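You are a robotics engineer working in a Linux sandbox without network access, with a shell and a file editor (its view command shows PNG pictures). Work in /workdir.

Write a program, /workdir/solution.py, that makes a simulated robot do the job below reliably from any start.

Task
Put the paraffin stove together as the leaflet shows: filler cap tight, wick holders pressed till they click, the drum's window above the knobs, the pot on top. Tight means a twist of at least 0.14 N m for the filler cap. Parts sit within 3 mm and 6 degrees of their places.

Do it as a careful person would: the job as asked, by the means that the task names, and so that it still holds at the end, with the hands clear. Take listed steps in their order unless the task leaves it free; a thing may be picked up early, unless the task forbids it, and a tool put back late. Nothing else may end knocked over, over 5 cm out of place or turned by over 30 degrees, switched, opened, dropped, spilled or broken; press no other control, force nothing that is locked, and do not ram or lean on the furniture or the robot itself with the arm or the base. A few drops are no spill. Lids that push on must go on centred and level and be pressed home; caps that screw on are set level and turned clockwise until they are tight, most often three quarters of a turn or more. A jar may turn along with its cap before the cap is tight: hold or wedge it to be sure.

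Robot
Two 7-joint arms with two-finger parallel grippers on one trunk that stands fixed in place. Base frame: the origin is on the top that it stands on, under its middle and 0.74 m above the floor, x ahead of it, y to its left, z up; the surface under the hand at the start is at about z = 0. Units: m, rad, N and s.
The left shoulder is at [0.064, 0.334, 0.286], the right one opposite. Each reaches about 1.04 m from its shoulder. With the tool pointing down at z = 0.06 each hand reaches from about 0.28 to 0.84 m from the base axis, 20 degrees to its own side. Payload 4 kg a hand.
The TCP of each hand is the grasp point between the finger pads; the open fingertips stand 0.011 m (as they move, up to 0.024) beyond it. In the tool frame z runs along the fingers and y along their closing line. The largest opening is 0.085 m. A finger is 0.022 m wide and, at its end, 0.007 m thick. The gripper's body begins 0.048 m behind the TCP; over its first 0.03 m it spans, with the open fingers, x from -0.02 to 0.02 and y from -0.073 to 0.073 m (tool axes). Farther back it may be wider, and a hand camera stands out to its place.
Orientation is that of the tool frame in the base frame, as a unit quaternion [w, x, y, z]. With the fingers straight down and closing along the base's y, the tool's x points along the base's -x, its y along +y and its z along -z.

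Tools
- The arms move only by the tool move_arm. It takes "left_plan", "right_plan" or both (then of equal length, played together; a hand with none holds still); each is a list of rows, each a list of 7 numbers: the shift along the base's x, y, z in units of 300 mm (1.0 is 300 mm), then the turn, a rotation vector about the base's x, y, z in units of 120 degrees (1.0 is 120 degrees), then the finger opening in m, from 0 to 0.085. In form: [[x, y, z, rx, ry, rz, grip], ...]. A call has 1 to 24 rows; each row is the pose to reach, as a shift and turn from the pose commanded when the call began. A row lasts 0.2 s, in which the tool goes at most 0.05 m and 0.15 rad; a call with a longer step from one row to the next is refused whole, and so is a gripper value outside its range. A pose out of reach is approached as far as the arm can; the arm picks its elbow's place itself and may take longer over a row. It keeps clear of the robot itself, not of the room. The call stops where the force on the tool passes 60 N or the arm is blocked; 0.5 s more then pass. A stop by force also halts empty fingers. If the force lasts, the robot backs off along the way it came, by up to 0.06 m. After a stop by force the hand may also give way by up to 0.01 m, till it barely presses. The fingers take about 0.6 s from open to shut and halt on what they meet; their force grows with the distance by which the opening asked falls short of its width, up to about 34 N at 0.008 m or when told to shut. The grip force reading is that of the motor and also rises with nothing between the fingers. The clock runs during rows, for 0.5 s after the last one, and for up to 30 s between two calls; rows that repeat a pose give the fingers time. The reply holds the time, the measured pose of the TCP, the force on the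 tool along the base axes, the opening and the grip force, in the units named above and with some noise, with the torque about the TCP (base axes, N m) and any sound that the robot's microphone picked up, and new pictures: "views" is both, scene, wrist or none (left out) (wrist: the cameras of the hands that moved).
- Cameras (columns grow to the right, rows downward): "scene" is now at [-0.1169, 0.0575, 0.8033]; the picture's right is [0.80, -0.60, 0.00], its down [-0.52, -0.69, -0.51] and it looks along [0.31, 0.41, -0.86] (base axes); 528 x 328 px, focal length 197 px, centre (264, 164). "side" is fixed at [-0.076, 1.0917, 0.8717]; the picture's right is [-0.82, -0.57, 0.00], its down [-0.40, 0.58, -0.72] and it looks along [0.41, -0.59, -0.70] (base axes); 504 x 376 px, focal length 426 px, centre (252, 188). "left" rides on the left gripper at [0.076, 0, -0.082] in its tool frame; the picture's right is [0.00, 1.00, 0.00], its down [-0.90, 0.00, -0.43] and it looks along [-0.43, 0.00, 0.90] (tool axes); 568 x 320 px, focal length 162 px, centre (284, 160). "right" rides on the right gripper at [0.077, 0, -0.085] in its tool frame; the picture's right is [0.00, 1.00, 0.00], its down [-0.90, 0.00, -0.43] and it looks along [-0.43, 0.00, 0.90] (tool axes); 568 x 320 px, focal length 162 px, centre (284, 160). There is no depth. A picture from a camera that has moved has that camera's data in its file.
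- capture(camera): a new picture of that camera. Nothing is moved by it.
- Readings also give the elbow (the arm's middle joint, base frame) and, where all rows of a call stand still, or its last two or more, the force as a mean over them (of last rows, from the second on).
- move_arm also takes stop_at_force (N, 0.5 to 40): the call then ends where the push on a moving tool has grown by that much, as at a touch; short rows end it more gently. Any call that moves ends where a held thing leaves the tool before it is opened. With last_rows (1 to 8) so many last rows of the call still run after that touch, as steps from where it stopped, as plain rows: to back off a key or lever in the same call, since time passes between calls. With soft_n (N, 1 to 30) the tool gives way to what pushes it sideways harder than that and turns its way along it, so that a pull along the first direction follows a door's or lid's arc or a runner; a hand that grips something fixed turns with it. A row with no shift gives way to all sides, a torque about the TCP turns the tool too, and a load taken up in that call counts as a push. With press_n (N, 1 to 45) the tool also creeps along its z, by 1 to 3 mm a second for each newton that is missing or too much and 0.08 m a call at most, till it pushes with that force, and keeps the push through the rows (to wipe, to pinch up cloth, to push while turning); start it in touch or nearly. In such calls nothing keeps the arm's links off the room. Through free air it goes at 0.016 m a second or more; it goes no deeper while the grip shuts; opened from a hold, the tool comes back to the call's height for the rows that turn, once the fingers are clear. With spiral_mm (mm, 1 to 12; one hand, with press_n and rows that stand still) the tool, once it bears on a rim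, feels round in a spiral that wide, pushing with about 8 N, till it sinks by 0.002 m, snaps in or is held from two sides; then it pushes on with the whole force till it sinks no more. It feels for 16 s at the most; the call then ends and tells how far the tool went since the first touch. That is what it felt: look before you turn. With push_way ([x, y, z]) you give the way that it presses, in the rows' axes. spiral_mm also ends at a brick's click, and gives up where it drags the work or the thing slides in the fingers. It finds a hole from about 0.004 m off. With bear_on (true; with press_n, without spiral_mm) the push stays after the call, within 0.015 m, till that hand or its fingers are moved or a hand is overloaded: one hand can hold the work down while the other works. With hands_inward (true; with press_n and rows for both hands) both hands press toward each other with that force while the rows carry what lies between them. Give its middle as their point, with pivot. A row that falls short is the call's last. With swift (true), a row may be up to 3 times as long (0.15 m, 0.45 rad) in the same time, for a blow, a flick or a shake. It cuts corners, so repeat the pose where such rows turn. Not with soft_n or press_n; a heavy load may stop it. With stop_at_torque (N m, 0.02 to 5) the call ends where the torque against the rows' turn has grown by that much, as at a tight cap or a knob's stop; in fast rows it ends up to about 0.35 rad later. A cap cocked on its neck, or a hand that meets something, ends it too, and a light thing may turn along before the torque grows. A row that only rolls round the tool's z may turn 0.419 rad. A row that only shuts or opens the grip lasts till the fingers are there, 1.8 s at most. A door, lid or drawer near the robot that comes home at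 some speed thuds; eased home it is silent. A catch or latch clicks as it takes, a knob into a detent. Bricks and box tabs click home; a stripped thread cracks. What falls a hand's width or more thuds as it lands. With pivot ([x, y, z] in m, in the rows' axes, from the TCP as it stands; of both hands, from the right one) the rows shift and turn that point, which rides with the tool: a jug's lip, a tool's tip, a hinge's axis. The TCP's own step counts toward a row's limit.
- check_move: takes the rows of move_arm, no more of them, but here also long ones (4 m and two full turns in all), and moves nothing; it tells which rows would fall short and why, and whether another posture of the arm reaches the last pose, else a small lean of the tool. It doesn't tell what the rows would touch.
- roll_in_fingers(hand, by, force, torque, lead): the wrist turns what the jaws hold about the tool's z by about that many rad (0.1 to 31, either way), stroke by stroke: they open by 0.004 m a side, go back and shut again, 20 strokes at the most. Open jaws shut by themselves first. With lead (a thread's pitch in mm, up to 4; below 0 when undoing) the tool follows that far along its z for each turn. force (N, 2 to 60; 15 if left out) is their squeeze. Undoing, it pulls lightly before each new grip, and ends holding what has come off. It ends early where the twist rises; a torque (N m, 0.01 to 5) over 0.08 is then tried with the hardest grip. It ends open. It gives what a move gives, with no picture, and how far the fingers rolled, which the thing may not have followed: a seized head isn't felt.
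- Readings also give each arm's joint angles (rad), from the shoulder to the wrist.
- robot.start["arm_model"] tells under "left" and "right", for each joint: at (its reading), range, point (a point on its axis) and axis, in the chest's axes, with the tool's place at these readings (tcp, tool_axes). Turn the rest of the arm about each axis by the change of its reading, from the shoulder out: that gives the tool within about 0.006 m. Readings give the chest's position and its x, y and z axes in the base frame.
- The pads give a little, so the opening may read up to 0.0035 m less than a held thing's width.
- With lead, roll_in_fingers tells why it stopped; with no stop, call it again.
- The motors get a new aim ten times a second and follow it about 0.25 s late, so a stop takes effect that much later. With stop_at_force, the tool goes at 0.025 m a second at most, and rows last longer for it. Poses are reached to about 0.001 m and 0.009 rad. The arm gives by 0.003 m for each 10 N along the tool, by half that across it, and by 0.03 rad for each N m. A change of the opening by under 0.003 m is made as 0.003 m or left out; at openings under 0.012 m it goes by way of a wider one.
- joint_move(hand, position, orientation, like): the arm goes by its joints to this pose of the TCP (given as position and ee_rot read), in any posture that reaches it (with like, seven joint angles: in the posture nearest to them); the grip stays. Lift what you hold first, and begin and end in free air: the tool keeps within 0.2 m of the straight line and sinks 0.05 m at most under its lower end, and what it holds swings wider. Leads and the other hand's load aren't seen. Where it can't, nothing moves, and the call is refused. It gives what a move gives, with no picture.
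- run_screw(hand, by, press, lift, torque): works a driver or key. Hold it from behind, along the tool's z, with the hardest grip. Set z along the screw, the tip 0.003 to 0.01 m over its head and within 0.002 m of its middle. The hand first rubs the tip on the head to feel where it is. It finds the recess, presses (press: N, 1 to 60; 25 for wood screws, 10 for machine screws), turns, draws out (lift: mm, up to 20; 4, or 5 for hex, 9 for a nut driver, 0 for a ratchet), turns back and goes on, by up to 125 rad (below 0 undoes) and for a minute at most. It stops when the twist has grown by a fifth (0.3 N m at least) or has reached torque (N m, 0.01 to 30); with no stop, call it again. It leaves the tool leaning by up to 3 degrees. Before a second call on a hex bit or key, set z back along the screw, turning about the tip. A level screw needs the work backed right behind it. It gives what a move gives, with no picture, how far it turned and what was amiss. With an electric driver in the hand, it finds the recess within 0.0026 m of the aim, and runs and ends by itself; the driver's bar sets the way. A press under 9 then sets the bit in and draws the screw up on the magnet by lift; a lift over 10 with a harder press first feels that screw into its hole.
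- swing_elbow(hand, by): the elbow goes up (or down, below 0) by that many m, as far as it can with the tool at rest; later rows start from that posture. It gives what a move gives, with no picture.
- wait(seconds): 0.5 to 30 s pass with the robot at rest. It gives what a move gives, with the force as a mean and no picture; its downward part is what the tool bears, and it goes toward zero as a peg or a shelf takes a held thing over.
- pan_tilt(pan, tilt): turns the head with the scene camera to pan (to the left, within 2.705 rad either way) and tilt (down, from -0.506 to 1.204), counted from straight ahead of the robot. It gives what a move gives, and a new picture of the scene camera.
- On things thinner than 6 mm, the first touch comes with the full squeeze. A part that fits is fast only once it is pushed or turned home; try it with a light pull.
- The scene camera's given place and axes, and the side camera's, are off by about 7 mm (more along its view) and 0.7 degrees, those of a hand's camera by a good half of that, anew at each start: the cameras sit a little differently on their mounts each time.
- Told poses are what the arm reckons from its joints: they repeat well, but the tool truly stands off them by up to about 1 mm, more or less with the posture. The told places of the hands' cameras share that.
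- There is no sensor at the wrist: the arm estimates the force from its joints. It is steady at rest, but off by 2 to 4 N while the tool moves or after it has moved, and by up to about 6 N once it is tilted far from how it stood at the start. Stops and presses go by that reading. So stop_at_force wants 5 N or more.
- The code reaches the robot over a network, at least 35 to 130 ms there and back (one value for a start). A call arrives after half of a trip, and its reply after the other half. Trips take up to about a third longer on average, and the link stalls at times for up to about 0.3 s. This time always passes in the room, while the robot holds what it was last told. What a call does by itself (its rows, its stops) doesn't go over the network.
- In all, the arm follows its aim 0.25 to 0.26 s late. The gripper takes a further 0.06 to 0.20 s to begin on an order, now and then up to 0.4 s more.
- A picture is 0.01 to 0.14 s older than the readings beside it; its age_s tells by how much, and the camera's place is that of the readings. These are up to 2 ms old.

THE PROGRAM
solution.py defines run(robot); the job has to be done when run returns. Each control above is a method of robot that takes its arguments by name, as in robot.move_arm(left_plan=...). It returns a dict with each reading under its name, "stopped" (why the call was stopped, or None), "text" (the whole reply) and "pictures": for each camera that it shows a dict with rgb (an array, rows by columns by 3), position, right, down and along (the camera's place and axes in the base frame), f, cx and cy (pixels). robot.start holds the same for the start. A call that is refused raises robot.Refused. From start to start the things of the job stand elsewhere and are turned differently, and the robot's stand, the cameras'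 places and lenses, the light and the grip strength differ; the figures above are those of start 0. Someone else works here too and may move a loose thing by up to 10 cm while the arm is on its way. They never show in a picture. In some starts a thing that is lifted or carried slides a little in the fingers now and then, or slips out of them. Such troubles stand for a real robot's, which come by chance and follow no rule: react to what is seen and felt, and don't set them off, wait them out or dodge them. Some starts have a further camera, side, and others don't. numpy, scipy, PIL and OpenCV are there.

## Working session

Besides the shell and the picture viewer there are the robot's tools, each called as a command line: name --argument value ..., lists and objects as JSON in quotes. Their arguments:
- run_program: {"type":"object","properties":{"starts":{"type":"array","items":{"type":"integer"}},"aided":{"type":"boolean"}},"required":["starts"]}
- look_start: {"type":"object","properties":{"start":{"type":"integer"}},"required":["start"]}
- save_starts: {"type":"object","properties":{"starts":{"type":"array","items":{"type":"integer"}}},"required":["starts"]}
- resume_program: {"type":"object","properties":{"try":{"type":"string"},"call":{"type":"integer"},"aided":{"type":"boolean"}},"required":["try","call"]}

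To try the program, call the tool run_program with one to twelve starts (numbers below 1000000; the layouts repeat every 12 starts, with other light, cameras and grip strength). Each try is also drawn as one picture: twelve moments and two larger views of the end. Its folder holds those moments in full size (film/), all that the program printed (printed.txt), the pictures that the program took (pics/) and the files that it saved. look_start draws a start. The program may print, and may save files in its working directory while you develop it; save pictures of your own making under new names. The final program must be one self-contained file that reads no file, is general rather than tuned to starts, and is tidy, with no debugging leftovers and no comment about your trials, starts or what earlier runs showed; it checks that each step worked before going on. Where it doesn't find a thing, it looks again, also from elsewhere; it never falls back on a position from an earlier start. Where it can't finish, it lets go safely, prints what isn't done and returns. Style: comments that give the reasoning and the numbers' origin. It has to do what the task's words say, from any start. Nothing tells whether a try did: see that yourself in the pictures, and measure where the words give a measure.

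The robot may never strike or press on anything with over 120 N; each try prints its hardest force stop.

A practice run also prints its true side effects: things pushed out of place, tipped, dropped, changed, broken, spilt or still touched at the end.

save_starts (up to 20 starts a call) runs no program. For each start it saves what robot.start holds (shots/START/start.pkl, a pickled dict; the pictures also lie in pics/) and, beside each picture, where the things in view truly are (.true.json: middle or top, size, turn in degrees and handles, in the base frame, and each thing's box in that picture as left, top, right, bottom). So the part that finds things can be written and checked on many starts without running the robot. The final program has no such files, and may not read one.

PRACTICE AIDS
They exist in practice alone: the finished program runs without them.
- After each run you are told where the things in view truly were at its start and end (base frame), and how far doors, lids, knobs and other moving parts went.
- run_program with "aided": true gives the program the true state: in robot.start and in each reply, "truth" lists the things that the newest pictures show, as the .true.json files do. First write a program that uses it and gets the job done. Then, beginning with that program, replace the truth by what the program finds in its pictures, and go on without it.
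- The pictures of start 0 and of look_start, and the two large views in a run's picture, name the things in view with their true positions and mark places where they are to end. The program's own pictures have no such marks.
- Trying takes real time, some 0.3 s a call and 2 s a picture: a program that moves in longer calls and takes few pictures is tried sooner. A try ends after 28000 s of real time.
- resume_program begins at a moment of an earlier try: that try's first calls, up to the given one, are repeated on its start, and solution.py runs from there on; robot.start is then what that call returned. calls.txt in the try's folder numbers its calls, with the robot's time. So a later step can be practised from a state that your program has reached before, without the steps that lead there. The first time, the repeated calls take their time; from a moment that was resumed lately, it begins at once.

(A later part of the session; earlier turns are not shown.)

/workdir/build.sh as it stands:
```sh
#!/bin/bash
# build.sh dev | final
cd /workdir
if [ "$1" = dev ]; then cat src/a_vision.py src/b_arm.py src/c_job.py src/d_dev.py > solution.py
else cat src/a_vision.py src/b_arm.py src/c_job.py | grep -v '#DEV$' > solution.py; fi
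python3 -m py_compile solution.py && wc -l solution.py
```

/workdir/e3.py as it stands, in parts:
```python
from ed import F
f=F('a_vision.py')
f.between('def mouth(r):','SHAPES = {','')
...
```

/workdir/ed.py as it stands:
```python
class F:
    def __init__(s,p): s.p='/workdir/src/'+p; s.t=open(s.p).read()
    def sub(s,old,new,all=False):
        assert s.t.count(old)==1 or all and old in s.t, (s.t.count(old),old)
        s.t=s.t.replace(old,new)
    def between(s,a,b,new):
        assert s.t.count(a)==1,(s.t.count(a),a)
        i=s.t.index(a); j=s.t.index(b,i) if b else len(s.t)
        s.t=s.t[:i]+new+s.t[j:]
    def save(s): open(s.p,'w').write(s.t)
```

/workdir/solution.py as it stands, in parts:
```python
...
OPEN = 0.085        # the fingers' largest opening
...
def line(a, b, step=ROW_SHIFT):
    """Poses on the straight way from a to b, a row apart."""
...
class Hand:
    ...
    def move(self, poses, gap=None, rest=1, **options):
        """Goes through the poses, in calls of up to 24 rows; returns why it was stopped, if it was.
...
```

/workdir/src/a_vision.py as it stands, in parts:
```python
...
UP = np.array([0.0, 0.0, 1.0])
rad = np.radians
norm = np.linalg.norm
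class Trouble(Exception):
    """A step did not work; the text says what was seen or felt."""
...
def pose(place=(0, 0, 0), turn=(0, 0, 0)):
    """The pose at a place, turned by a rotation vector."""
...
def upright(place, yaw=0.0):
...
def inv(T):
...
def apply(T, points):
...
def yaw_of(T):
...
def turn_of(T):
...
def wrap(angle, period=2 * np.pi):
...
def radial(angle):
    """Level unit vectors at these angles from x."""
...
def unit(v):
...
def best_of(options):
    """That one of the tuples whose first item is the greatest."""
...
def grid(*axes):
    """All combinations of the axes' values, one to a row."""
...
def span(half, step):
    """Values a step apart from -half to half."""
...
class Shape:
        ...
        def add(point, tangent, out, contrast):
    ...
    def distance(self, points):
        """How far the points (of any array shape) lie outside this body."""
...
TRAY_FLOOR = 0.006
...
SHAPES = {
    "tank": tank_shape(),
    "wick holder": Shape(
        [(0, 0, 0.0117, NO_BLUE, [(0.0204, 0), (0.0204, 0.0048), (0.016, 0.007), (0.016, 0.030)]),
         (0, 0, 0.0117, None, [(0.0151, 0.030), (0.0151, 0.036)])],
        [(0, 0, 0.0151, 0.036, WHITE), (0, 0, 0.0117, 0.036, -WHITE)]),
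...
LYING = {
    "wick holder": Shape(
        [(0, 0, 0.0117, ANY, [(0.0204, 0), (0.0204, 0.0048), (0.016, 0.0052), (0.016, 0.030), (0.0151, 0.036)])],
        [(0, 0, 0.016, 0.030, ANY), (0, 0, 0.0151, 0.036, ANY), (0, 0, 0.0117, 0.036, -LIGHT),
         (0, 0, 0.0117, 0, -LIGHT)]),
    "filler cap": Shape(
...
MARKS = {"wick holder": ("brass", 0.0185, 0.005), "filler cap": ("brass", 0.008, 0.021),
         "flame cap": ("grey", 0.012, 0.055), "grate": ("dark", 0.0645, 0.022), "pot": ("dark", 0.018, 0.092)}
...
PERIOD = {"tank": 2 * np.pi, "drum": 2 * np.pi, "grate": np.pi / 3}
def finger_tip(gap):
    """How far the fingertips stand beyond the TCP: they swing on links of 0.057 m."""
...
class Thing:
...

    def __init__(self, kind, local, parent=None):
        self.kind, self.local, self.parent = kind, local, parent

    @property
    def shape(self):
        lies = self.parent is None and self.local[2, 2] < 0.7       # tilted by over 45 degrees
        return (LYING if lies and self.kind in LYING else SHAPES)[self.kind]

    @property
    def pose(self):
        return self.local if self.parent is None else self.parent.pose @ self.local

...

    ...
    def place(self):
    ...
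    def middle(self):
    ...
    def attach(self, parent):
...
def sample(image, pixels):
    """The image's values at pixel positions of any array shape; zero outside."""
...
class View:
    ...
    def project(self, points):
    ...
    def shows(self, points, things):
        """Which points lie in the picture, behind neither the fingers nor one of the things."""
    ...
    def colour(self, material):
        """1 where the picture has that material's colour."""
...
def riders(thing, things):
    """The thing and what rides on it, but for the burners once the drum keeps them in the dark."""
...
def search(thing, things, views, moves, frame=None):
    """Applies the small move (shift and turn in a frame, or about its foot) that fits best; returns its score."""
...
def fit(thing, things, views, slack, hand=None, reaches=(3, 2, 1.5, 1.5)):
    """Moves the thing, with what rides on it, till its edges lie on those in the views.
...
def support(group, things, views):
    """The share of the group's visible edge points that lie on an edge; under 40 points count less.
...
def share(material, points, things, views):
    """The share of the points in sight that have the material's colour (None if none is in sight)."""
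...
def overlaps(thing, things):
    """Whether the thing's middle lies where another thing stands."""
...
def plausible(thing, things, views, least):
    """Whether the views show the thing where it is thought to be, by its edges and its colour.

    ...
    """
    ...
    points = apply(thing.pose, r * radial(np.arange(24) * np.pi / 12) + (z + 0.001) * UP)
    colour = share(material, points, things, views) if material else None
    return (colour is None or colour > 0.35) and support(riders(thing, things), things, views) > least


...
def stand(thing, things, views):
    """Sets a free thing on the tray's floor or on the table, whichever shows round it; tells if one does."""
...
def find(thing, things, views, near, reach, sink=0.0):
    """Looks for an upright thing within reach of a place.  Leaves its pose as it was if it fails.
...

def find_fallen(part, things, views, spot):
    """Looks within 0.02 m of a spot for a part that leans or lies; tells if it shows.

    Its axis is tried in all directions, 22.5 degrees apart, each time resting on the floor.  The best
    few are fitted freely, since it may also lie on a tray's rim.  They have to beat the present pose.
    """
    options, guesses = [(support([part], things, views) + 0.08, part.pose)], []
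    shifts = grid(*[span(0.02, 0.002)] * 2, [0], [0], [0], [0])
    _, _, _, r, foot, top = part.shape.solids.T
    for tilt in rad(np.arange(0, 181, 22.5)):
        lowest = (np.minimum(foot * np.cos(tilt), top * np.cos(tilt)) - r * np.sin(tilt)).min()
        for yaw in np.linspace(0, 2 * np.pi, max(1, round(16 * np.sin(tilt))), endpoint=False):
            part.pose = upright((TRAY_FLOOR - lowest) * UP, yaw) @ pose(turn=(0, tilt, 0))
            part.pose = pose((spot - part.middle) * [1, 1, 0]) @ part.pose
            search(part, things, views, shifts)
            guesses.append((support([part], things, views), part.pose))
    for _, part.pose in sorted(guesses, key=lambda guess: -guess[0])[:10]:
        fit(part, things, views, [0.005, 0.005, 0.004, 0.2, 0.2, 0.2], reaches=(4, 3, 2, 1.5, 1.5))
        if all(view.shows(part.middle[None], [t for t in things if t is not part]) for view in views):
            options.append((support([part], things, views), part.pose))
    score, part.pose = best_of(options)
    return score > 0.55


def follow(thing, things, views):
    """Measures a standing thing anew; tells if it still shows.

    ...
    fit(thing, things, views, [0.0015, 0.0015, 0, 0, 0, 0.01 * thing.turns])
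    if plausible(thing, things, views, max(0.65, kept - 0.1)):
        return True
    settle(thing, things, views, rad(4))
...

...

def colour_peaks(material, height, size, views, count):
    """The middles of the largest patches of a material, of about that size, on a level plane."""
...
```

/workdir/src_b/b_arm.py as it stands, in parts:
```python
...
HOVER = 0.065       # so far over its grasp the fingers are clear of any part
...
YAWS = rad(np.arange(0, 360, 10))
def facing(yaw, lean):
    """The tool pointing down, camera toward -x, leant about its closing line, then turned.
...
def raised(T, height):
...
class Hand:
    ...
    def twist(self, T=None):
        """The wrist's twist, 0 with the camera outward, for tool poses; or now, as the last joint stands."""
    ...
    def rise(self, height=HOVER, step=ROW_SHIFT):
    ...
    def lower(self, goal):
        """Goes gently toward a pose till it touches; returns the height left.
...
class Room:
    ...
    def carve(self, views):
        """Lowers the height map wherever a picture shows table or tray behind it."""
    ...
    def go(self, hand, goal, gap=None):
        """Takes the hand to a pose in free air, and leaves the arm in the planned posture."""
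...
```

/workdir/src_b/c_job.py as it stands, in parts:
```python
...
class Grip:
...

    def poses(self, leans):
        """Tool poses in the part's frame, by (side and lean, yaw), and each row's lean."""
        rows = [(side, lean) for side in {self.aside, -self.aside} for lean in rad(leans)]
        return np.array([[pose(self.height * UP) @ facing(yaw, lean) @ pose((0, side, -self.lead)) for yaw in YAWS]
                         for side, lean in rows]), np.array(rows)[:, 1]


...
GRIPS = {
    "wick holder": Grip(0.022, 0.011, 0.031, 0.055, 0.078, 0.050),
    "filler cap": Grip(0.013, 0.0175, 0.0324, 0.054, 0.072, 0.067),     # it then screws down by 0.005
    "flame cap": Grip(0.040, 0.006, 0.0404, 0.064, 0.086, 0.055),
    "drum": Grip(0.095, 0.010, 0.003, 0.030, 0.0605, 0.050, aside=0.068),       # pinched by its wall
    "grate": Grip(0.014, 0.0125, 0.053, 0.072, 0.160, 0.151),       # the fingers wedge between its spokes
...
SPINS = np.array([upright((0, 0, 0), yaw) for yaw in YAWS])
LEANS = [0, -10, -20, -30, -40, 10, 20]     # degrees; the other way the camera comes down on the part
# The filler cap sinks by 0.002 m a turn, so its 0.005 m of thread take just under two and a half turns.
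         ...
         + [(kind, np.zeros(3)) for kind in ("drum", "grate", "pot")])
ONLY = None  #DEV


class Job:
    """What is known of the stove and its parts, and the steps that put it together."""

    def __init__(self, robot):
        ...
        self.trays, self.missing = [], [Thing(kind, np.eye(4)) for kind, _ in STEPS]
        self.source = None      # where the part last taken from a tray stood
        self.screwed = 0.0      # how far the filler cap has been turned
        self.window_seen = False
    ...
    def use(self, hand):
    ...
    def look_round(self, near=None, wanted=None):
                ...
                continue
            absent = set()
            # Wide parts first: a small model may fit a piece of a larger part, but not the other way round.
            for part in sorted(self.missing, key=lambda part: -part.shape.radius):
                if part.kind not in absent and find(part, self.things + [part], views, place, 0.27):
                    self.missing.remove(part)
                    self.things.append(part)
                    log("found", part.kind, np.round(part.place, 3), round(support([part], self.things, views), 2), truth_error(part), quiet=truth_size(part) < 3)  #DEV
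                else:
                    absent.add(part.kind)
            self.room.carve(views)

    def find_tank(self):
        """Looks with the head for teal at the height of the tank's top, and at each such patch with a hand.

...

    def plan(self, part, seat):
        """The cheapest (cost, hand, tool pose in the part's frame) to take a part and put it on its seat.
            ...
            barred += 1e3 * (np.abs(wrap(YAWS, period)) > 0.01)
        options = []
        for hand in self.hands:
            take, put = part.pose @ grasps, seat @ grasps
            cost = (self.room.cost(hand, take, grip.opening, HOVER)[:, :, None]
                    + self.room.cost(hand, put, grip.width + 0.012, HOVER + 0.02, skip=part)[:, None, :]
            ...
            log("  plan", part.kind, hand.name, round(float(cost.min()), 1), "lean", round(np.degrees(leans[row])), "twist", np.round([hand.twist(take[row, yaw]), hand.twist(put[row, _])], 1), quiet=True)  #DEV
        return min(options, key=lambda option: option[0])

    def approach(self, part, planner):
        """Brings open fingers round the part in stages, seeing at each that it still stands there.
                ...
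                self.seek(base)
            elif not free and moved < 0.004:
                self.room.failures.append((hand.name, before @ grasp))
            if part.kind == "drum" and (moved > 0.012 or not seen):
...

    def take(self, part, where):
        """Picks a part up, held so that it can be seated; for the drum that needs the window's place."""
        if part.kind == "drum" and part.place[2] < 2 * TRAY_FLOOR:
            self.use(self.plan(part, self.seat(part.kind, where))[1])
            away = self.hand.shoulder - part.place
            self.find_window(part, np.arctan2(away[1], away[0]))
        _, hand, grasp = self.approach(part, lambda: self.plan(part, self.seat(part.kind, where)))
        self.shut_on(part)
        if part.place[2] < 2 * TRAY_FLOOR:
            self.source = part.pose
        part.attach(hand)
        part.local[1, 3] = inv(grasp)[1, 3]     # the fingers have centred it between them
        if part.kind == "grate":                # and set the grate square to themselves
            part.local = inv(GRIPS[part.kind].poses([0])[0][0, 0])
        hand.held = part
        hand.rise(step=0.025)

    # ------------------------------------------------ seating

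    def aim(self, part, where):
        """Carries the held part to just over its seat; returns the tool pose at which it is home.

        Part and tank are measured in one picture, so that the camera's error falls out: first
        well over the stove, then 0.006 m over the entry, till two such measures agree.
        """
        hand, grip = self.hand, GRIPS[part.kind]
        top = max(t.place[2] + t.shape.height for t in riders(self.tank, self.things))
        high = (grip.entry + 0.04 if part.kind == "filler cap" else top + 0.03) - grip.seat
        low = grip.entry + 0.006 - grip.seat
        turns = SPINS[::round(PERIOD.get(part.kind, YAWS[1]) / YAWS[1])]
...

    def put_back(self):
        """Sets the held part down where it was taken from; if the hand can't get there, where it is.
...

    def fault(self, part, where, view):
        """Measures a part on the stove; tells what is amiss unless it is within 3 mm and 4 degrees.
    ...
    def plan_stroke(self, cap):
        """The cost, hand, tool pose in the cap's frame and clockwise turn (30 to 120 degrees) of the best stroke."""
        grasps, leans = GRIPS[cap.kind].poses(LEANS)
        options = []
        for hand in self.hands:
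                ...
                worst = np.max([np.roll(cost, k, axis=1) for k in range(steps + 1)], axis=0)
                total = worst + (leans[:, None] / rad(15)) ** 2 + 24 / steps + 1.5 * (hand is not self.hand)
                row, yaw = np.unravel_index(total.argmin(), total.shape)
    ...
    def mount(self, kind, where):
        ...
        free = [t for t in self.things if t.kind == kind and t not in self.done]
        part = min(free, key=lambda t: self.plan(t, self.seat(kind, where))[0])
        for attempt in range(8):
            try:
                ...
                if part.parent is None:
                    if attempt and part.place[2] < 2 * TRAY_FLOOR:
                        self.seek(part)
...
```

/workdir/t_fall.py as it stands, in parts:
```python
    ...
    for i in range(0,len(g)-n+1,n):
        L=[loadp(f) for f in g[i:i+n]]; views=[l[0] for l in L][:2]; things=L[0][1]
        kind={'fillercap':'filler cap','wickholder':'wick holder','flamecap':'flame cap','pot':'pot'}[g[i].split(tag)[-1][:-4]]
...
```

View /workdir/v/a.png

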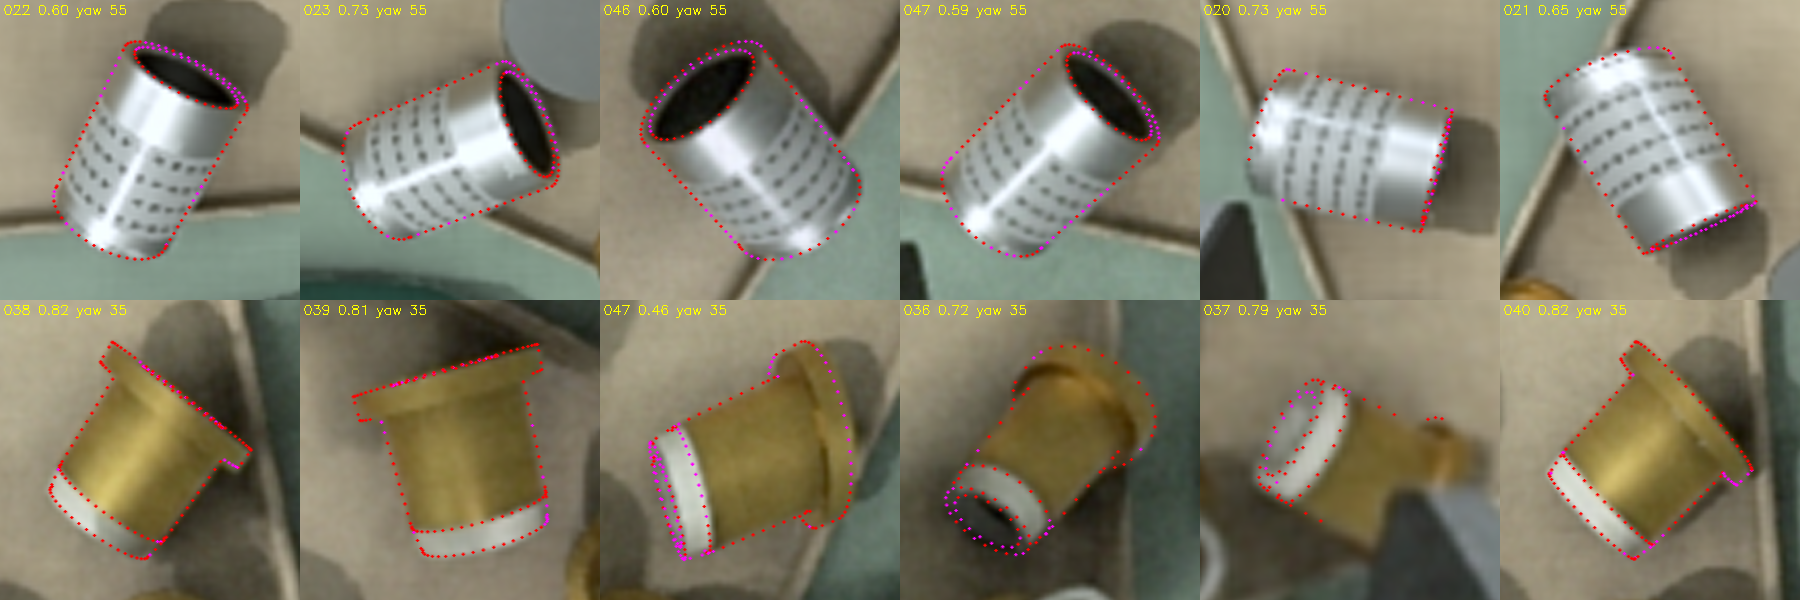

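```bash
cd /workdir && cat > e4.py <<'E'
from ed import F
f=F('a_vision.py')
f.sub('''    @property
    def fallen(self):''','''    @property
    def lowest(self):
        """The height of a turned part's lowest point."""
        cosine, (r, foot, top) = self.pose[2, 2], self.shape.solids.T[3:]
        return self.place[2] + (np.minimum(foot * cosine, top * cosine) - r * norm(self.pose[2, :2])).min()

    @property
    def fallen(self):''')
f.between('def find_fallen(','def follow(thing','''def find_fallen(part, things, views, spot):
    """Looks within 0.02 m of a spot for a part that leans or lies; tells if it shows.

    Its axis is tried in all directions, 22.5 degrees apart, each time resting on the floor.  The best
    few are fitted freely, since it may lie on a tray's rim; each mm by which they then miss the floor
    counts against them.  They have to beat the present pose clearly.
    """
    options, guesses = [(support([part], things, views) + 0.05, part.pose)], []
    floor = TRAY_FLOOR * (share("tray", spot * [1, 1, 0] + 0.04 * radial(rad(np.arange(0, 360, 10))), [], views) or 0 > 0.2)
    shifts = grid(*[span(0.02, 0.002)] * 2, [0], [0], [0], [0])
    for tilt in rad(np.arange(0, 181, 22.5)):
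        for yaw in np.linspace(0, 2 * np.pi, max(1, round(16 * np.sin(tilt))), endpoint=False):
            part.pose = upright((0, 0, 0), yaw) @ pose(turn=(0, tilt, 0))
            part.pose = pose([*(spot - part.middle)[:2], TRAY_FLOOR - part.lowest]) @ part.pose
            search(part, things, views, shifts)
            guesses.append((support([part], things, views), part.pose))
    for _, part.pose in sorted(guesses, key=lambda guess: -guess[0])[:12]:
        fit(part, things, views, [0.005, 0.005, 0.004, 0.2, 0.2, 0.2], reaches=(4, 3, 2, 1.5, 1.5))
        if not overlaps(part, things):
            options.append((support([part], things, views) - 15 * abs(part.lowest - TRAY_FLOOR), part.pose))
    score, part.pose = best_of(options)
    return score > 0.5


''')
f.between('    floor = TRAY_FLOOR * (share','    shifts = grid(*[span(0.02','')
f.save()
E
python3 e4.py; sed -i 's/views=\[l\[0\] for l in L\]\[:2\]/views=[l[0] for l in L]/; s/if tag==.near. and max(norm(v.eye-c) for v in views)>.22/if tag=="near" and np.mean([norm(v.eye-c) for v in views])>.22/' t_fall.py; python3 t_fall.py runs/030_start79 runs/030_start0 runs/030_start4 > fall.txt; grep -v "true tilt 0" fall.txt; grep "true tilt 0.*<<<" fall.txt
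```

```text
_start79/o/004_f far filler cap true tilt 25 got 26 err [-0.3 -0.6  0.3] sup 0.86 2.6s 
_start79/o/012_f far wick holder true tilt 13 got 13 err [0.  0.1 0.4] sup 0.76 2.5s 
_start79/o/012_f far filler cap true tilt 25 got 30 err [1.1 1.  3.1] sup 0.88 1.7s 
_start79/o/020_f far flame cap true tilt 89 got 68 err [ -6.5 -12.4   3.5] sup 0.77 2.0s <<<<
_start79/o/020_f far wick holder true tilt 13 got 13 err [-0.7 -0.1  0.2] sup 0.76 3.7s 
_start79/o/020_f far filler cap true tilt 25 got 24 err [-0.6 -0.4  0.5] sup 0.86 2.7s 
_start79/o/028_f far flame cap true tilt 89 got 68 err [ -8.4 -17.7   4.6] sup 0.64 2.9s <<<<
_start79/o/028_f far wick holder true tilt 13 got 13 err [-0.5 -0.1 -0.1] sup 0.76 2.8s 
_start79/o/028_f far filler cap true tilt 25 got 25 err [-0.3 -0.4  0.4] sup 0.88 1.8s 
_start79/o/036_f far flame cap true tilt 89 got 61 err [  6.9 -13.5  11.9] sup 0.67 2.2s <<<<
_start79/o/036_f far wick holder true tilt 13 got 13 err [-0.2 -0.4  1.3] sup 0.76 2.5s 
_start79/o/036_f far wick holder true tilt 100 got 125 err [4.1 0.5 6.6] sup 0.67 2.2s <<<<
_start79/o/036_f far filler cap true tilt 25 got 24 err [-1.2 -0.  -0.4] sup 0.87 1.7s 
_start79/o/044_f far flame cap true tilt 89 got 71 err [ -8.1 -11.3   1.2] sup 0.71 2.9s <<<<
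_start79/o/044_f far wick holder true tilt 13 got 13 err [-1.  -0.   0.2] sup 0.77 2.3s 
_start79/o/044_f far wick holder true tilt 100 got 117 err [-3.8 -2.4  2.8] sup 0.65 2.0s <<<<
_start79/o/044_f far filler cap true tilt 25 got 24 err [-1.  -0.2  0.3] sup 0.84 1.2s 
_start79/o/006_n near filler cap true tilt 25 got 27 err [ 0.  -0.6 -0.3] sup 0.70 3.1s 
_start79/o/014_n near wick holder true tilt 13 got 13 err [-0.1 -0.2 -0.5] sup 0.77 4.9s 
_start79/o/022_n near flame cap true tilt 89 got 93 err [-0.1  0.6 -0.7] sup 0.69 3.4s 
_start79/o/038_n near wick holder true tilt 13 got 15 err [-4.  -2.4  3.2] sup 0.63 4.5s <<<<
_start79/o/038_n near wick holder true tilt 100 got 105 err [-0.8 -0.3  2.8] sup 0.68 4.3s 
_start79/o/038_n near filler cap true tilt 25 got 32 err [ 1.  -1.3  1. ] sup 0.77 2.3s 
_start79/o/046_n near flame cap true tilt 89 got 93 err [-0.7  0.5 -0.4] sup 0.79 3.6s 
_start79/o/046_n near wick holder true tilt 13 got 13 err [-0.7 -0.2  0.3] sup 0.72 3.8s 
_start79/o/046_n near wick holder true tilt 100 got 98 err [-0.3  0.1  0.1] sup 0.66 3.5s 
_start0/o/042_fa far wick holder true tilt 59 got 60 err [-1.1 -0.9 -1.6] sup 0.77 2.5s 
_start0/o/051_fa far wick holder true tilt 59 got 60 err [-0.4 -0.7 -0.1] sup 0.72 2.3s 
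_start0/o/044_ne near wick holder true tilt 59 got 59 err [ 0.3 -0.4 -0.3] sup 0.77 4.0s 
_start0/o/053_ne near wick holder true tilt 59 got 59 err [-0.1 -0.3 -0.2] sup 0.75 3.5s 
_start4/o/036_fa far wick holder true tilt 100 got 101 err [-2.4 -0.1  1.3] sup 0.85 2.4s 
_start4/o/044_fa far wick holder true tilt 100 got 100 err [-1.5  0.5 -0.8] sup 0.84 2.4s 
_start4/o/038_ne near wick holder true tilt 100 got 100 err [-0.7  1.4  0.9] sup 0.92 3.6s 
_start4/o/046_ne near wick holder true tilt 100 got 100 err [-1.6  0.3  0.4] sup 0.85 3.1s 
_start0/o/051_fa far flame cap true tilt 0 got 21 err [-8.4 -0.   1.5] sup 0.86 2.0s <<<<
_start4/o/020_fa far flame cap true tilt 0 got 18 err [6.9 2.5 0.9] sup 0.78 2.3s <<<<
_start4/o/044_fa far flame cap true tilt 0 got 15 err [-2.7  5.4  0.3] sup 0.77 1.9s <<<<
```

```bash
cd /workdir && cat > e5.py <<'E'
from ed import F
f=F('a_vision.py')
f.sub('''        self.kind, self.local, self.parent = kind, local, parent
''','''        self.kind, self.local, self.parent = kind, local, parent
        self.home = None        # where its foot last stood flat on a tray or the table
''')
f.sub('''    @property
    def fallen(self):
        """Whether it is loose and leans by over 8 degrees, or lies."""
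        return self.parent is None and self.pose[2, 2] < 0.99
''','''    @property
    def tilt(self):
        return np.arccos(np.clip(self.pose[2, 2], -1, 1))

    @property
    def grounded(self):
        """Whether it is loose on a tray or the table, and not up on the stove."""
        return self.parent is None and self.lowest < 0.03

    @property
    def fallen(self):
        return self.parent is None and self.tilt > rad(8)
''')
f.sub('''        lies = self.parent is None and self.local[2, 2] < 0.7       # tilted by over 45 degrees
        return (LYING if lies and self.kind in LYING else SHAPES)[self.kind]''','''        lies = self.kind in LYING and self.parent is None and self.tilt > rad(45)
        return (LYING if lies else SHAPES)[self.kind]''')
f.sub('''        cosine, (r, foot, top) = self.pose[2, 2], self.shape.solids.T[3:]
        return self.place[2] + (np.minimum(foot * cosine, top * cosine) - r * norm(self.pose[2, :2])).min()''',
'''        r, heights = self.shape.solids[:, 3:4], self.shape.solids[:, 4:]
        return self.place[2] + (heights * np.cos(self.tilt) - r * np.sin(self.tilt)).min()''')
f.sub('''    colour = share(material, points, things, views) if material else None''','''    colour = share(material, points, things, views) if material and not thing.fallen else None''')
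f.sub('''    if plausible(thing, things, views, max(0.65, kept - 0.1)):
        return True''','''    if support(riders(thing, things), things, views) > max(0.65, kept - 0.1):
        return True''')
f.between('def find_fallen(','def follow(thing','''def find_fallen(part, things, views, spot):
    """Looks within 0.024 m of a spot for a part that leans or lies; tells if it shows, in whatever pose.

    Its axis is tried in all directions, 22.5 degrees apart, each time resting on the floor.  The best
    few are fitted freely, since it may lie on a tray's rim; each mm by which they then miss the floor
    counts against them.  They have to beat the present pose clearly.
    """
    options, guesses = [(support([part], things, views) + 0.05, part.pose)], []
    part.pose = pose(spot)
    stand(part, things, views)
    floor, shifts = part.place[2], grid(*[span(0.024, 0.002)] * 2, [0], [0], [0], [0])
    for tilt in rad(np.arange(0, 181, 22.5)):
        for yaw in np.linspace(0, 2 * np.pi, max(1, round(16 * np.sin(tilt))), endpoint=False):
            part.pose = upright((0, 0, 0), yaw) @ pose(turn=(0, tilt, 0))
            part.pose = pose([*(spot - part.middle)[:2], floor - part.lowest]) @ part.pose
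            search(part, things, views, shifts)
            guesses.append((support([part], things, views), part.pose))
    for _, guess in sorted(guesses, key=lambda guess: -guess[0])[:12]:
        part.pose = guess
        fit(part, things, views, [0.005, 0.005, 0.004, 0.2, 0.2, 0.2], reaches=(4, 3, 2, 1.5, 1.5))
        if not overlaps(part, things):
            options.append((support([part], things, views) - 15 * abs(part.lowest - floor), part.pose))
    score, part.pose = best_of(options)
    if not part.fallen:
        part.pose = upright([*part.middle[:2], floor])
    return score > 0.5


''')
f.between('def colour_peaks(','','''def colour_peaks(material, height, size, views, count, things=()):
    """The middles of the largest patches of a material, of about that size, on a level plane and off the things."""
    x, y = np.arange(-0.3, 1.2, 0.01), np.arange(-1.1, 1.1, 0.01)       # all that the arms reach
    plane = grid(x, y, [height]).reshape(len(x), len(y), 3)
    hits, seen = 0, 0.5
    for view in views:
        pixels = view.project(plane)
        hit = sample(view.colour(material), pixels)
        hit[hit > 0] *= view.shows(plane[hit > 0], things)
        hits, seen = hits + hit, seen + sample(view.open, pixels)
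    cover = cv2.GaussianBlur(hits / seen, (0, 0), size / 0.03)
    peaks = (cover == cv2.dilate(cover, np.ones((2 * round(size / 0.02) + 1,) * 2))) & (cover > 0.1)
    return plane[peaks][np.argsort(-cover[peaks])][:count]
''')
f.save()

f=F('c_job.py')
f.sub('''    def poses(self, leans):
        """Tool poses in the part's frame, by (side and lean, yaw), and each row's lean."""
        rows = [(side, lean) for side in {self.aside, -self.aside} for lean in rad(leans)]
        return np.array([[pose(self.height * UP) @ facing(yaw, lean) @ pose((0, side, -self.lead)) for yaw in YAWS]
                         for side, lean in rows]), np.array(rows)[:, 1]
''','''    def poses(self, leans, shallow=False):
        """Tool poses in the part's frame, by (side and lean, yaw).

        The floor is close under a fallen part, so a shallow grip ends 0.005 m past the grasp point.
        """
        lead = finger_tip(self.width) - 0.005 if shallow else self.lead
        return np.array([[pose(self.height * UP) @ facing(yaw, lean) @ pose((0, side, -lead)) for yaw in YAWS]
                         for side in {self.aside, -self.aside} for lean in leans])
''')
f.sub("LEANS = [0, -10, -20, -30, -40, 10, 20]     # degrees; the other way the camera comes down on the part",
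      "LEANS = rad([0, -10, -20, -30, -40, 10, 20])        # farther that way the camera would come down on the part")
f.sub('''        self.source = None      # where the part last taken from a tray stood
''','')
f.between("            absent = set()\n","            self.room.carve(views)\n\n    def find_tank",'''            absent = set()
            # Wide parts first: a small model may fit a piece of a larger part, but not the other way round.
            for part in sorted(self.missing, key=lambda part: -part.shape.radius):
                if part.kind not in absent and find(part, self.things + [part], views, place, 0.27):
                    self.missing.remove(part)
                    self.things.append(part)
                    part.home = part.place if part.home is None else part.home
                    log("found", part.kind, np.round(part.place, 3), round(support([part], self.things, views), 2), truth_error(part), quiet=truth_size(part) < 3)  #DEV
                else:
                    absent.add(part.kind)
            if wanted and wanted.kind in TOPPLERS:
                self.look_fallen(wanted, views, place)
''')
f.sub('''    def find_tank(self):''','''    def examine(self, part):
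        """Measures a part closely from three sides, as it may lean or lie; tells if it shows."""
        views = []
        for side in radial(rad([0, 120, 240])):
            with suppress(Trouble):
                views.append(self.look(part.middle, 0.17, way=unit(0.6 * side - UP)))
        seen = len(views) > 1 and find_fallen(part, self.things, views, part.middle)
        for v in views: show(v, [part], self.things, "examine")  #DEV
        log("examine", part.kind, seen, np.round(part.middle, 3), round(np.degrees(part.tilt)), round(support([part], self.things, views), 2), truth_error(part))  #DEV
        return seen

    def look_fallen(self, part, views, near):
        """Sees whether a part that was just found leans, or whether one that wasn't lies at a patch of its colour."""
        if part in self.things:
            self.examine(part)
            return
        size = part.shape.radius
        spots = colour_peaks(MARKS[part.kind][0], TRAY_FLOOR + size, 2 * size, views, 30, self.things)
        for spot in sorted(spots, key=lambda spot: norm(spot - near))[:4]:
            part.pose = pose(spot)
            if stand(part, self.things, views) and find_fallen(part, self.things + [part], views, spot):
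                self.things.append(part)
                if self.examine(part):
                    self.missing.remove(part)
                    return
                self.things.remove(part)

    def find_tank(self):''')
f.between("    def plan(self, part, seat):","        options = []\n        for hand in self.hands:\n            take, put",'''    def berth(self, part):
        """The pose in which to set a loose part down: at its home, or nearer the tray's middle if something is there.

        No hand turns a part right over, so one that is upside down is first laid on its side.
        """
        start = part.middle * [1, 1, 0] + TRAY_FLOOR * UP if part.home is None else part.home
        tray = min([start, *self.trays], key=lambda tray: tray is start or norm(tray - start))
        spots = np.linspace(start, [*tray[:2], start[2]], 20)
        gaps = np.min([t.shape.distance(apply(inv(t.pose), spots + 0.01 * UP)) for t in self.things if t is not part], 0)
        spot = spots[np.minimum(gaps, part.shape.radius + 0.02).argmax()]
        if part.tilt > rad(135):
            return pose(spot + part.shape.radius * UP, (0, np.pi / 2, 0))
        return pose(spot)

    def plan(self, part, seat):
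        """The cheapest (cost, hand, tool pose in the part's frame) to take a part and put it on its seat.

        Leaning, turning the wrist and changing hands cost a little, too.  A fallen part is taken
        aslant, so that the hand leans about as far one way to take it as the other way to set it down.
        """
        grip, period, leans = GRIPS[part.kind], PERIOD.get(part.kind, rad(10)), LEANS
        if part.fallen:
            leans = np.outer([-1, 1], (part.tilt + np.arccos(seat[2, 2])) / 2 + span(rad(30), rad(10))).ravel()
        grasps = grip.poses(leans, part.fallen)
        take, put = part.pose @ grasps, seat @ grasps
        barred = 1e3 * (np.abs(wrap(YAWS[:, None] - YAWS, period)) > 0.01)      # the turn that the part may get
        if part.kind == "grate":        # the fingers only fit between its spokes
            barred += 1e3 * (np.abs(wrap(YAWS, period)) > 0.01)
''')
f.between("            take, put = part.pose @ grasps, seat @ grasps\n            cost = (","        return min(options, key=lambda option: option[0])\n\n    def approach",'''            cost = ((self.room.cost(hand, take, grip.opening, HOVER) + slant(take) / 2)[:, :, None]
                    + (self.room.cost(hand, put, grip.width + 0.012, HOVER + 0.02, skip=part) + slant(put) / 2)[:, None]
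                    + 0.15 * np.abs(hand.twist(take)[:, :, None] - hand.twist(put)[:, None, :])
                    + barred + 1.5 * (hand is not self.hand))
            row, yaw, _ = np.unravel_index(cost.argmin(), cost.shape)
            options.append((cost.min(), hand, grasps[row, yaw]))
            log("  plan", part.kind, hand.name, round(float(cost.min()), 1), "lean", round(np.degrees(np.arccos(-grasps[row, yaw, 2, 2]))), "twist", np.round([hand.twist(take[row, yaw]), hand.twist(put[row, _])], 1), quiet=True)  #DEV
''')
f.sub('''class Job:
''','''def slant(T):
    """What leaning tool poses cost: 1 at 18 degrees; at 7 sideways, since the fingers come straight down."""
    return (np.arccos(np.clip(-T[..., 2, 2], -1, 1)) / rad(18)) ** 2 + (T[..., 2, 1] / rad(7)) ** 2


class Job:
''')
f.sub('''ONLY = None  #DEV''','''TOPPLERS = ("filler cap", "wick holder", "flame cap", "pot")        # drum and grate are too wide to fall over
ONLY = None  #DEV''')
f.sub('''            elif not free and moved < 0.004:
                self.room.failures.append((hand.name, before @ grasp))''','''            if not (seen and free) and norm(part.place - before[:3, 3]) < 0.004:        # the grasp is to blame
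                self.room.failures.append((hand.name, before @ grasp))''')
f.between("    def take(self, part, where):","    # ------------------------------------------------ seating",'''    def take(self, part, where):
        """Picks a part up, held so that it can be seated; for the drum that needs the window's place.

        A part that has fallen over is only stood up, to be taken anew.
        """
        def planner():
            return self.plan(part, self.berth(part) if part.fallen else self.seat(part.kind, where))

        if part.kind == "drum" and part.grounded:
            self.use(planner()[1])
            away = self.hand.shoulder - part.place
            self.find_window(part, np.arctan2(away[1], away[0]))
        _, hand, grasp = self.approach(part, planner)
        self.shut_on(part)
        berth = self.berth(part) if part.fallen else None
        if part.grounded and not part.fallen:
            part.home = part.place
        part.attach(hand)
        part.local = inv(grasp) if part.fallen else part.local
        part.local[1, 3] = inv(grasp)[1, 3]     # the fingers have centred it between them
        if part.kind == "grate":                # and set the grate square to themselves
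            part.local = inv(GRIPS[part.kind].poses([0])[0, 0])
        hand.held = part
        hand.rise(step=0.025)
        if berth is not None:
            self.put_back(berth)
            raise Trouble(f"the {part.kind} had fallen over and has been set down anew")

''')
f.sub("        part.local = inv(grasp) if part.fallen else part.local\n","")
f.between("    def put_back(self):","    def fault(",'''    def put_back(self, berth=None):
        """Sets the held part down on its tray; if the hand can't get there, where it is.

        It may hang lower than is thought, so it is carried high.
        """
        hand, part, high = self.hand, self.hand.held, 2 * HOVER
        hand.rise()
        berth = self.berth(part) if berth is None else berth
        goals = berth @ SPINS @ inv(part.local)
        cost = self.room.cost(hand, goals, GRIPS[part.kind].opening, high) + slant(goals)
        with suppress(Trouble):
            self.room.go(hand, raised(goals[(cost + 0.15 * np.abs(hand.twist(goals) - hand.twist())).argmin()], high))
        if hand.held:
            hand.lower(raised(hand.pose, -part.lowest - 0.008))
            self.let_go()
            part.pose = pose([*part.place[:2], berth[2, 3]], turn_of(berth)) @ upright((0, 0, 0), yaw_of(inv(berth) @ part.pose))

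''')
f.sub("        grasps, leans = GRIPS[cap.kind].poses(LEANS)\n","        grasps = GRIPS[cap.kind].poses(LEANS)\n")
f.sub("(leans[:, None] / rad(15)) ** 2","(LEANS[:, None] / rad(15)) ** 2")
f.sub("                    if attempt and part.place[2] < 2 * TRAY_FLOOR:","                    if attempt and part.grounded:")
f.sub("for attempt in range(8):","for attempt in range(10):")
f.sub("        part = min(free, key=lambda t: self.plan(t, self.seat(kind, where))[0])","        part = min(free, key=lambda t: self.plan(t, self.seat(kind, where))[0])")
f.save()
E
python3 e5.py; ./build.sh dev; grep -n "source\|2 \* TRAY_FLOOR" src/*.py
```

```text
1970 solution.py
```

```bash
cd /workdir && cat > e6.py <<'E'
from ed import F
f=F('c_job.py')
f.sub("tray = min([start, *self.trays], key=lambda tray: tray is start or norm(tray - start))","tray = min(self.trays, key=lambda tray: norm(tray - start), default=start)")
f.sub("            part.pose = pose([*part.place[:2], berth[2, 3]], turn_of(berth)) @ upright((0, 0, 0), yaw_of(inv(berth) @ part.pose))","            part.pose = upright([*part.place[:2], TRAY_FLOOR], yaw_of(part.pose))")
f.sub("        gaps = np.min([t.shape.distance(apply(inv(t.pose), spots + 0.01 * UP)) for t in self.things if t is not part], 0)",
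"        others = [thing for thing in self.things if thing is not part]\n        gaps = np.min([thing.shape.distance(apply(inv(thing.pose), spots + 0.01 * UP)) for thing in others], 0)")
f.save()
E
python3 e6.py; cat > x_drop2.py <<'E'

import random
SPILL = {"filler cap": 1, "wick holder": 2, "flame cap": 2, "pot": 1}
def spill(job, part):
    hand = job.hand
    a = rad(random.uniform(75, 100))
    base = hand.pose
    goals = np.array([pose(base[:3, 3]) @ pose(turn=a * radial(w)) @ pose(turn=turn_of(base)) for w in rad(np.arange(0, 360, 30) + random.uniform(0, 30))])
    for dz in (-0.02, 0, 0.02, 0.04, 0.06):
        c = job.room.cost(hand, raised(goals, dz), 0.06, 0.05) + np.random.uniform(0, 3, len(goals))
        if c.min() < 8: break
    g = raised(goals[c.argmin()], dz)
    log("SPILL", part.kind, round(np.degrees(a)), dz, round(c.min(), 1))
    job.room.go(hand, raised(g, 0.05))
    hand.move(line(hand.pose, g), stop_at_force=12)
    held, hand.held = hand.held, None
    hand.grip(OPEN); hand.rise(0.07); hand.held = held
    hand.grip(0)
_take = Job.take
def take(job, part, where):
    _take(job, part, where)
    if SPILL.get(part.kind, 0) > 0:
        SPILL[part.kind] -= 1
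        spill(job, part)
Job.take = take
E
./build.sh dev && cat x_drop2.py >> solution.py
```

```text
1971 solution.py
```

run_program --starts '[79,0,4]' --aided true

```text
start 79: the program ran to its end; ended at 769 s after 321 calls; force stops 0; side effects: none; picture: runs/031_start79/film.png
truly, at the start (base frame, m): stove tank middle [0.242, 0.008, 0.039], turned -63.0 degrees; flame cap middle [0.269, -0.23, 0.034], turned -94.0 degrees; flame cap middle [0.264, -0.3, 0.034], turned -94.0 degrees; flame cap middle [0.259, -0.369, 0.034], turned -94.0 degrees; stove drum middle [0.351, 0.409, 0.061], turned -36.0 degrees; pot grate middle [0.221, 0.295, 0.017], turned -86.0 degrees; stone dizi pot middle [0.361, -0.349, 0.06], turned -94.0 degrees; wick holder middle [0.194, -0.225, 0.024], turned -94.0 degrees; wick holder middle [0.189, -0.294, 0.024], turned -94.0 degrees; wick holder middle [0.184, -0.364, 0.024], turned -94.0 degrees; filler cap middle [0.215, -0.424, 0.017], turned -94.0 degrees; stove leaflet middle [0.624, -0.072, 0.133], turned -90.0 degrees; right stove tray middle [0.317, -0.327, 0.007], turned -94.0 degrees; yellow t-shirt middle [0.151, -0.609, 0.033], its own corners (two of the hem, then the upper outer ends) [[0.087, -0.604, 0.001], [0.125, -0.614, 0.001], [0.176, -0.702, 0.001], [0.101, -0.53, 0.001]], the middle of its top edge [0.248, -0.625, 0.002], 22% lying open
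truly, at the end (base frame, m): stove tank middle [0.242, 0.008, 0.039], turned -63.0 degrees; flame cap middle [0.273, -0.228, 0.034], turned -91.0 degrees; flame cap middle [0.266, -0.302, 0.034], turned -96.0 degrees; flame cap middle [0.259, -0.369, 0.034], turned -94.0 degrees; stove drum middle [0.351, 0.409, 0.061], turned -36.0 degrees; pot grate middle [0.221, 0.295, 0.017], turned -86.0 degrees; stone dizi pot middle [0.361, -0.349, 0.06], turned -94.0 degrees; wick holder middle [0.246, -0.262, 0.024], turned 162.0 degrees; wick holder middle [0.189, -0.294, 0.024], turned -94.0 degrees; wick holder middle [0.184, -0.364, 0.024], turned -94.0 degrees; filler cap middle [0.291, -0.072, 0.073], turned 85.0 degrees; yellow t-shirt middle [0.151, -0.609, 0.033], its own corners (two of the hem, then the upper outer ends) [[0.087, -0.604, 0.001], [0.125, -0.614, 0.001], [0.176, -0.702, 0.001], [0.101, -0.53, 0.001]], the middle of its top edge [0.248, -0.625, 0.002], 22% lying open
Trying again: the filler cap slipped out of the fingers.
Trying again: the wick holder slipped out of the fingers.
Trying again: neither hand can get at the wick holder.
Trying again: neither hand can get at the wick holder.
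Trying again: neither hand can get at the wick holder.
Trying again: neither hand can get at the wick holder.
Trying again: neither hand can get at the wick holder.
Trying again: neither hand can get at the wick holder.
Trying again: neither hand can get at the wick holder.
Trying again: neither hand can get at the wick holder.
Trying again: neither hand can get at the wick holder.
Stopped: the wick holder could not be put in place. Not done: wick holder, wick holder, wick holder, flame cap, flame cap, flame cap, drum, grate, pot

start 0: the program ran to its end; ended at 1033 s after 410 calls; force stops 0; side effects: none; picture: runs/031_start0/film.png
truly, at the start (base frame, m): stove tank middle [0.342, 0.464, 0.039], turned -102.0 degrees; flame cap middle [0.311, 0.225, 0.034], turned -93.0 degrees; flame cap middle [0.307, 0.156, 0.034], turned -93.0 degrees; flame cap middle [0.303, 0.086, 0.034], turned -93.0 degrees; stove drum middle [0.426, 0.844, 0.061], turned -38.0 degrees; pot grate middle [0.291, 0.737, 0.017], turned -88.0 degrees; stone dizi pot middle [0.405, 0.108, 0.06], turned -93.0 degrees; wick holder middle [0.236, 0.229, 0.024], turned -93.0 degrees; wick holder middle [0.232, 0.16, 0.024], turned -93.0 degrees; wick holder middle [0.229, 0.09, 0.024], turned -93.0 degrees; filler cap middle [0.26, 0.031, 0.017], turned -93.0 degrees; right stove tray middle [0.361, 0.129, 0.007], turned -93.0 degrees; yellow t-shirt middle [0.201, -0.159, 0.033], its own corners (two of the hem, then the upper outer ends) [[0.137, -0.154, 0.001], [0.175, -0.164, 0.001], [0.226, -0.252, 0.001], [0.151, -0.08, 0.001]], the middle of its top edge [0.298, -0.175, 0.002], 22% lying open; stove leaflet middle [0.662, 0.355, 0.133], turned -89.0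 degrees
truly, at the end (base frame, m): stove tank middle [0.341, 0.464, 0.039], turned -103.0 degrees; flame cap middle [0.313, 0.228, 0.034], turned -93.0 degrees; flame cap middle [0.307, 0.156, 0.034], turned -93.0 degrees; flame cap middle [0.303, 0.086, 0.034], turned -93.0 degrees; stove drum middle [0.426, 0.844, 0.061], turned -38.0 degrees; pot grate middle [0.291, 0.737, 0.017], turned -88.0 degrees; stone dizi pot middle [0.405, 0.108, 0.06], turned -93.0 degrees; wick holder middle [0.236, 0.229, 0.024], turned -93.0 degrees; wick holder middle [0.233, 0.186, 0.023], turned 80.0 degrees; wick holder middle [0.229, 0.09, 0.024], turned -93.0 degrees; filler cap middle [0.328, 0.371, 0.073], turned -8.0 degrees; left stove tray middle [0.38, 0.79, 0.007], turned -88.0 degrees; folded red t-shirt middle [0.151, -0.54, 0.01], turned -91.0 degrees
Trying again: the filler cap slipped out of the fingers.
Trying again: the filler cap had fallen over and has been set down anew.
Trying again: the wick holder slipped out of the fingers.
Trying again: neither hand can get at the wick holder.
Trying again: neither hand can get at the wick holder.
Trying again: neither hand can get at the wick holder.
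Trying again: neither hand can get at the wick holder.
Trying again: neither hand can get at the wick holder.
Trying again: neither hand can get at the wick holder.
Trying again: neither hand can get at the wick holder.
Trying again: neither hand can get at the wick holder.
Trying again: neither hand can get at the wick holder.
Stopped: the wick holder could not be put in place. Not done: wick holder, wick holder, wick holder, flame cap, flame cap, flame cap, drum, grate, pot

start 4: the program ran to its end; ended at 446 s after 169 calls; force stops 0; side effects: none; picture: runs/031_start4/film.png
truly, at the start (base frame, m): stove tank middle [0.51, 0.004, 0.039], turned 169.0 degrees; flame cap middle [0.294, 0.035, 0.034], turned -179.0 degrees; flame cap middle [0.224, 0.034, 0.034], turned -179.0 degrees; flame cap middle [0.155, 0.032, 0.034], turned -179.0 degrees; stove drum middle [0.884, -0.12, 0.061], turned -143.0 degrees; pot grate middle [0.814, 0.038, 0.017], turned 167.0 degrees; stone dizi pot middle [0.185, -0.067, 0.06], turned -179.0 degrees; wick holder middle [0.293, 0.11, 0.024], turned -179.0 degrees; wick holder middle [0.223, 0.108, 0.024], turned -179.0 degrees; wick holder middle [0.153, 0.107, 0.024], turned -179.0 degrees; filler cap middle [0.096, 0.071, 0.017], turned -179.0 degrees; stove leaflet middle [0.41, -0.328, 0.133], turned -180.0 degrees; right stove tray middle [0.202, -0.022, 0.007], turned -179.0 degrees
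truly, at the end (base frame, m): stove tank middle [0.51, 0.004, 0.039], turned 169.0 degrees; flame cap middle [0.294, 0.035, 0.034], turned -179.0 degrees; flame cap middle [0.224, 0.034, 0.034], turned -179.0 degrees; flame cap middle [0.155, 0.032, 0.034], turned -179.0 degrees; stove drum middle [0.884, -0.12, 0.061], turned -143.0 degrees; pot grate middle [0.814, 0.038, 0.017], turned 167.0 degrees; stone dizi pot middle [0.185, -0.067, 0.06], turned -179.0 degrees; wick holder middle [0.293, 0.11, 0.024], turned -179.0 degrees; wick holder middle [0.223, 0.108, 0.024], turned -179.0 degrees; wick holder middle [0.153, 0.107, 0.024], turned -179.0 degrees; filler cap middle [0.124, -0.109, 0.022], turned 103.0 degrees
Trying again: the filler cap slipped out of the fingers.
Trying again: neither hand can get at the filler cap.
Trying again: neither hand can get at the filler cap.
Trying again: neither hand can get at the filler cap.
Trying again: neither hand can get at the filler cap.
Trying again: neither hand can get at the filler cap.
Trying again: neither hand can get at the filler cap.
Trying again: neither hand can get at the filler cap.
Trying again: neither hand can get at the filler cap.
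Trying again: neither hand can get at the filler cap.
Stopped: the filler cap could not be put in place. Not done: filler cap, wick holder, wick holder, wick holder, flame cap, flame cap, flame cap, drum, grate, pot
```

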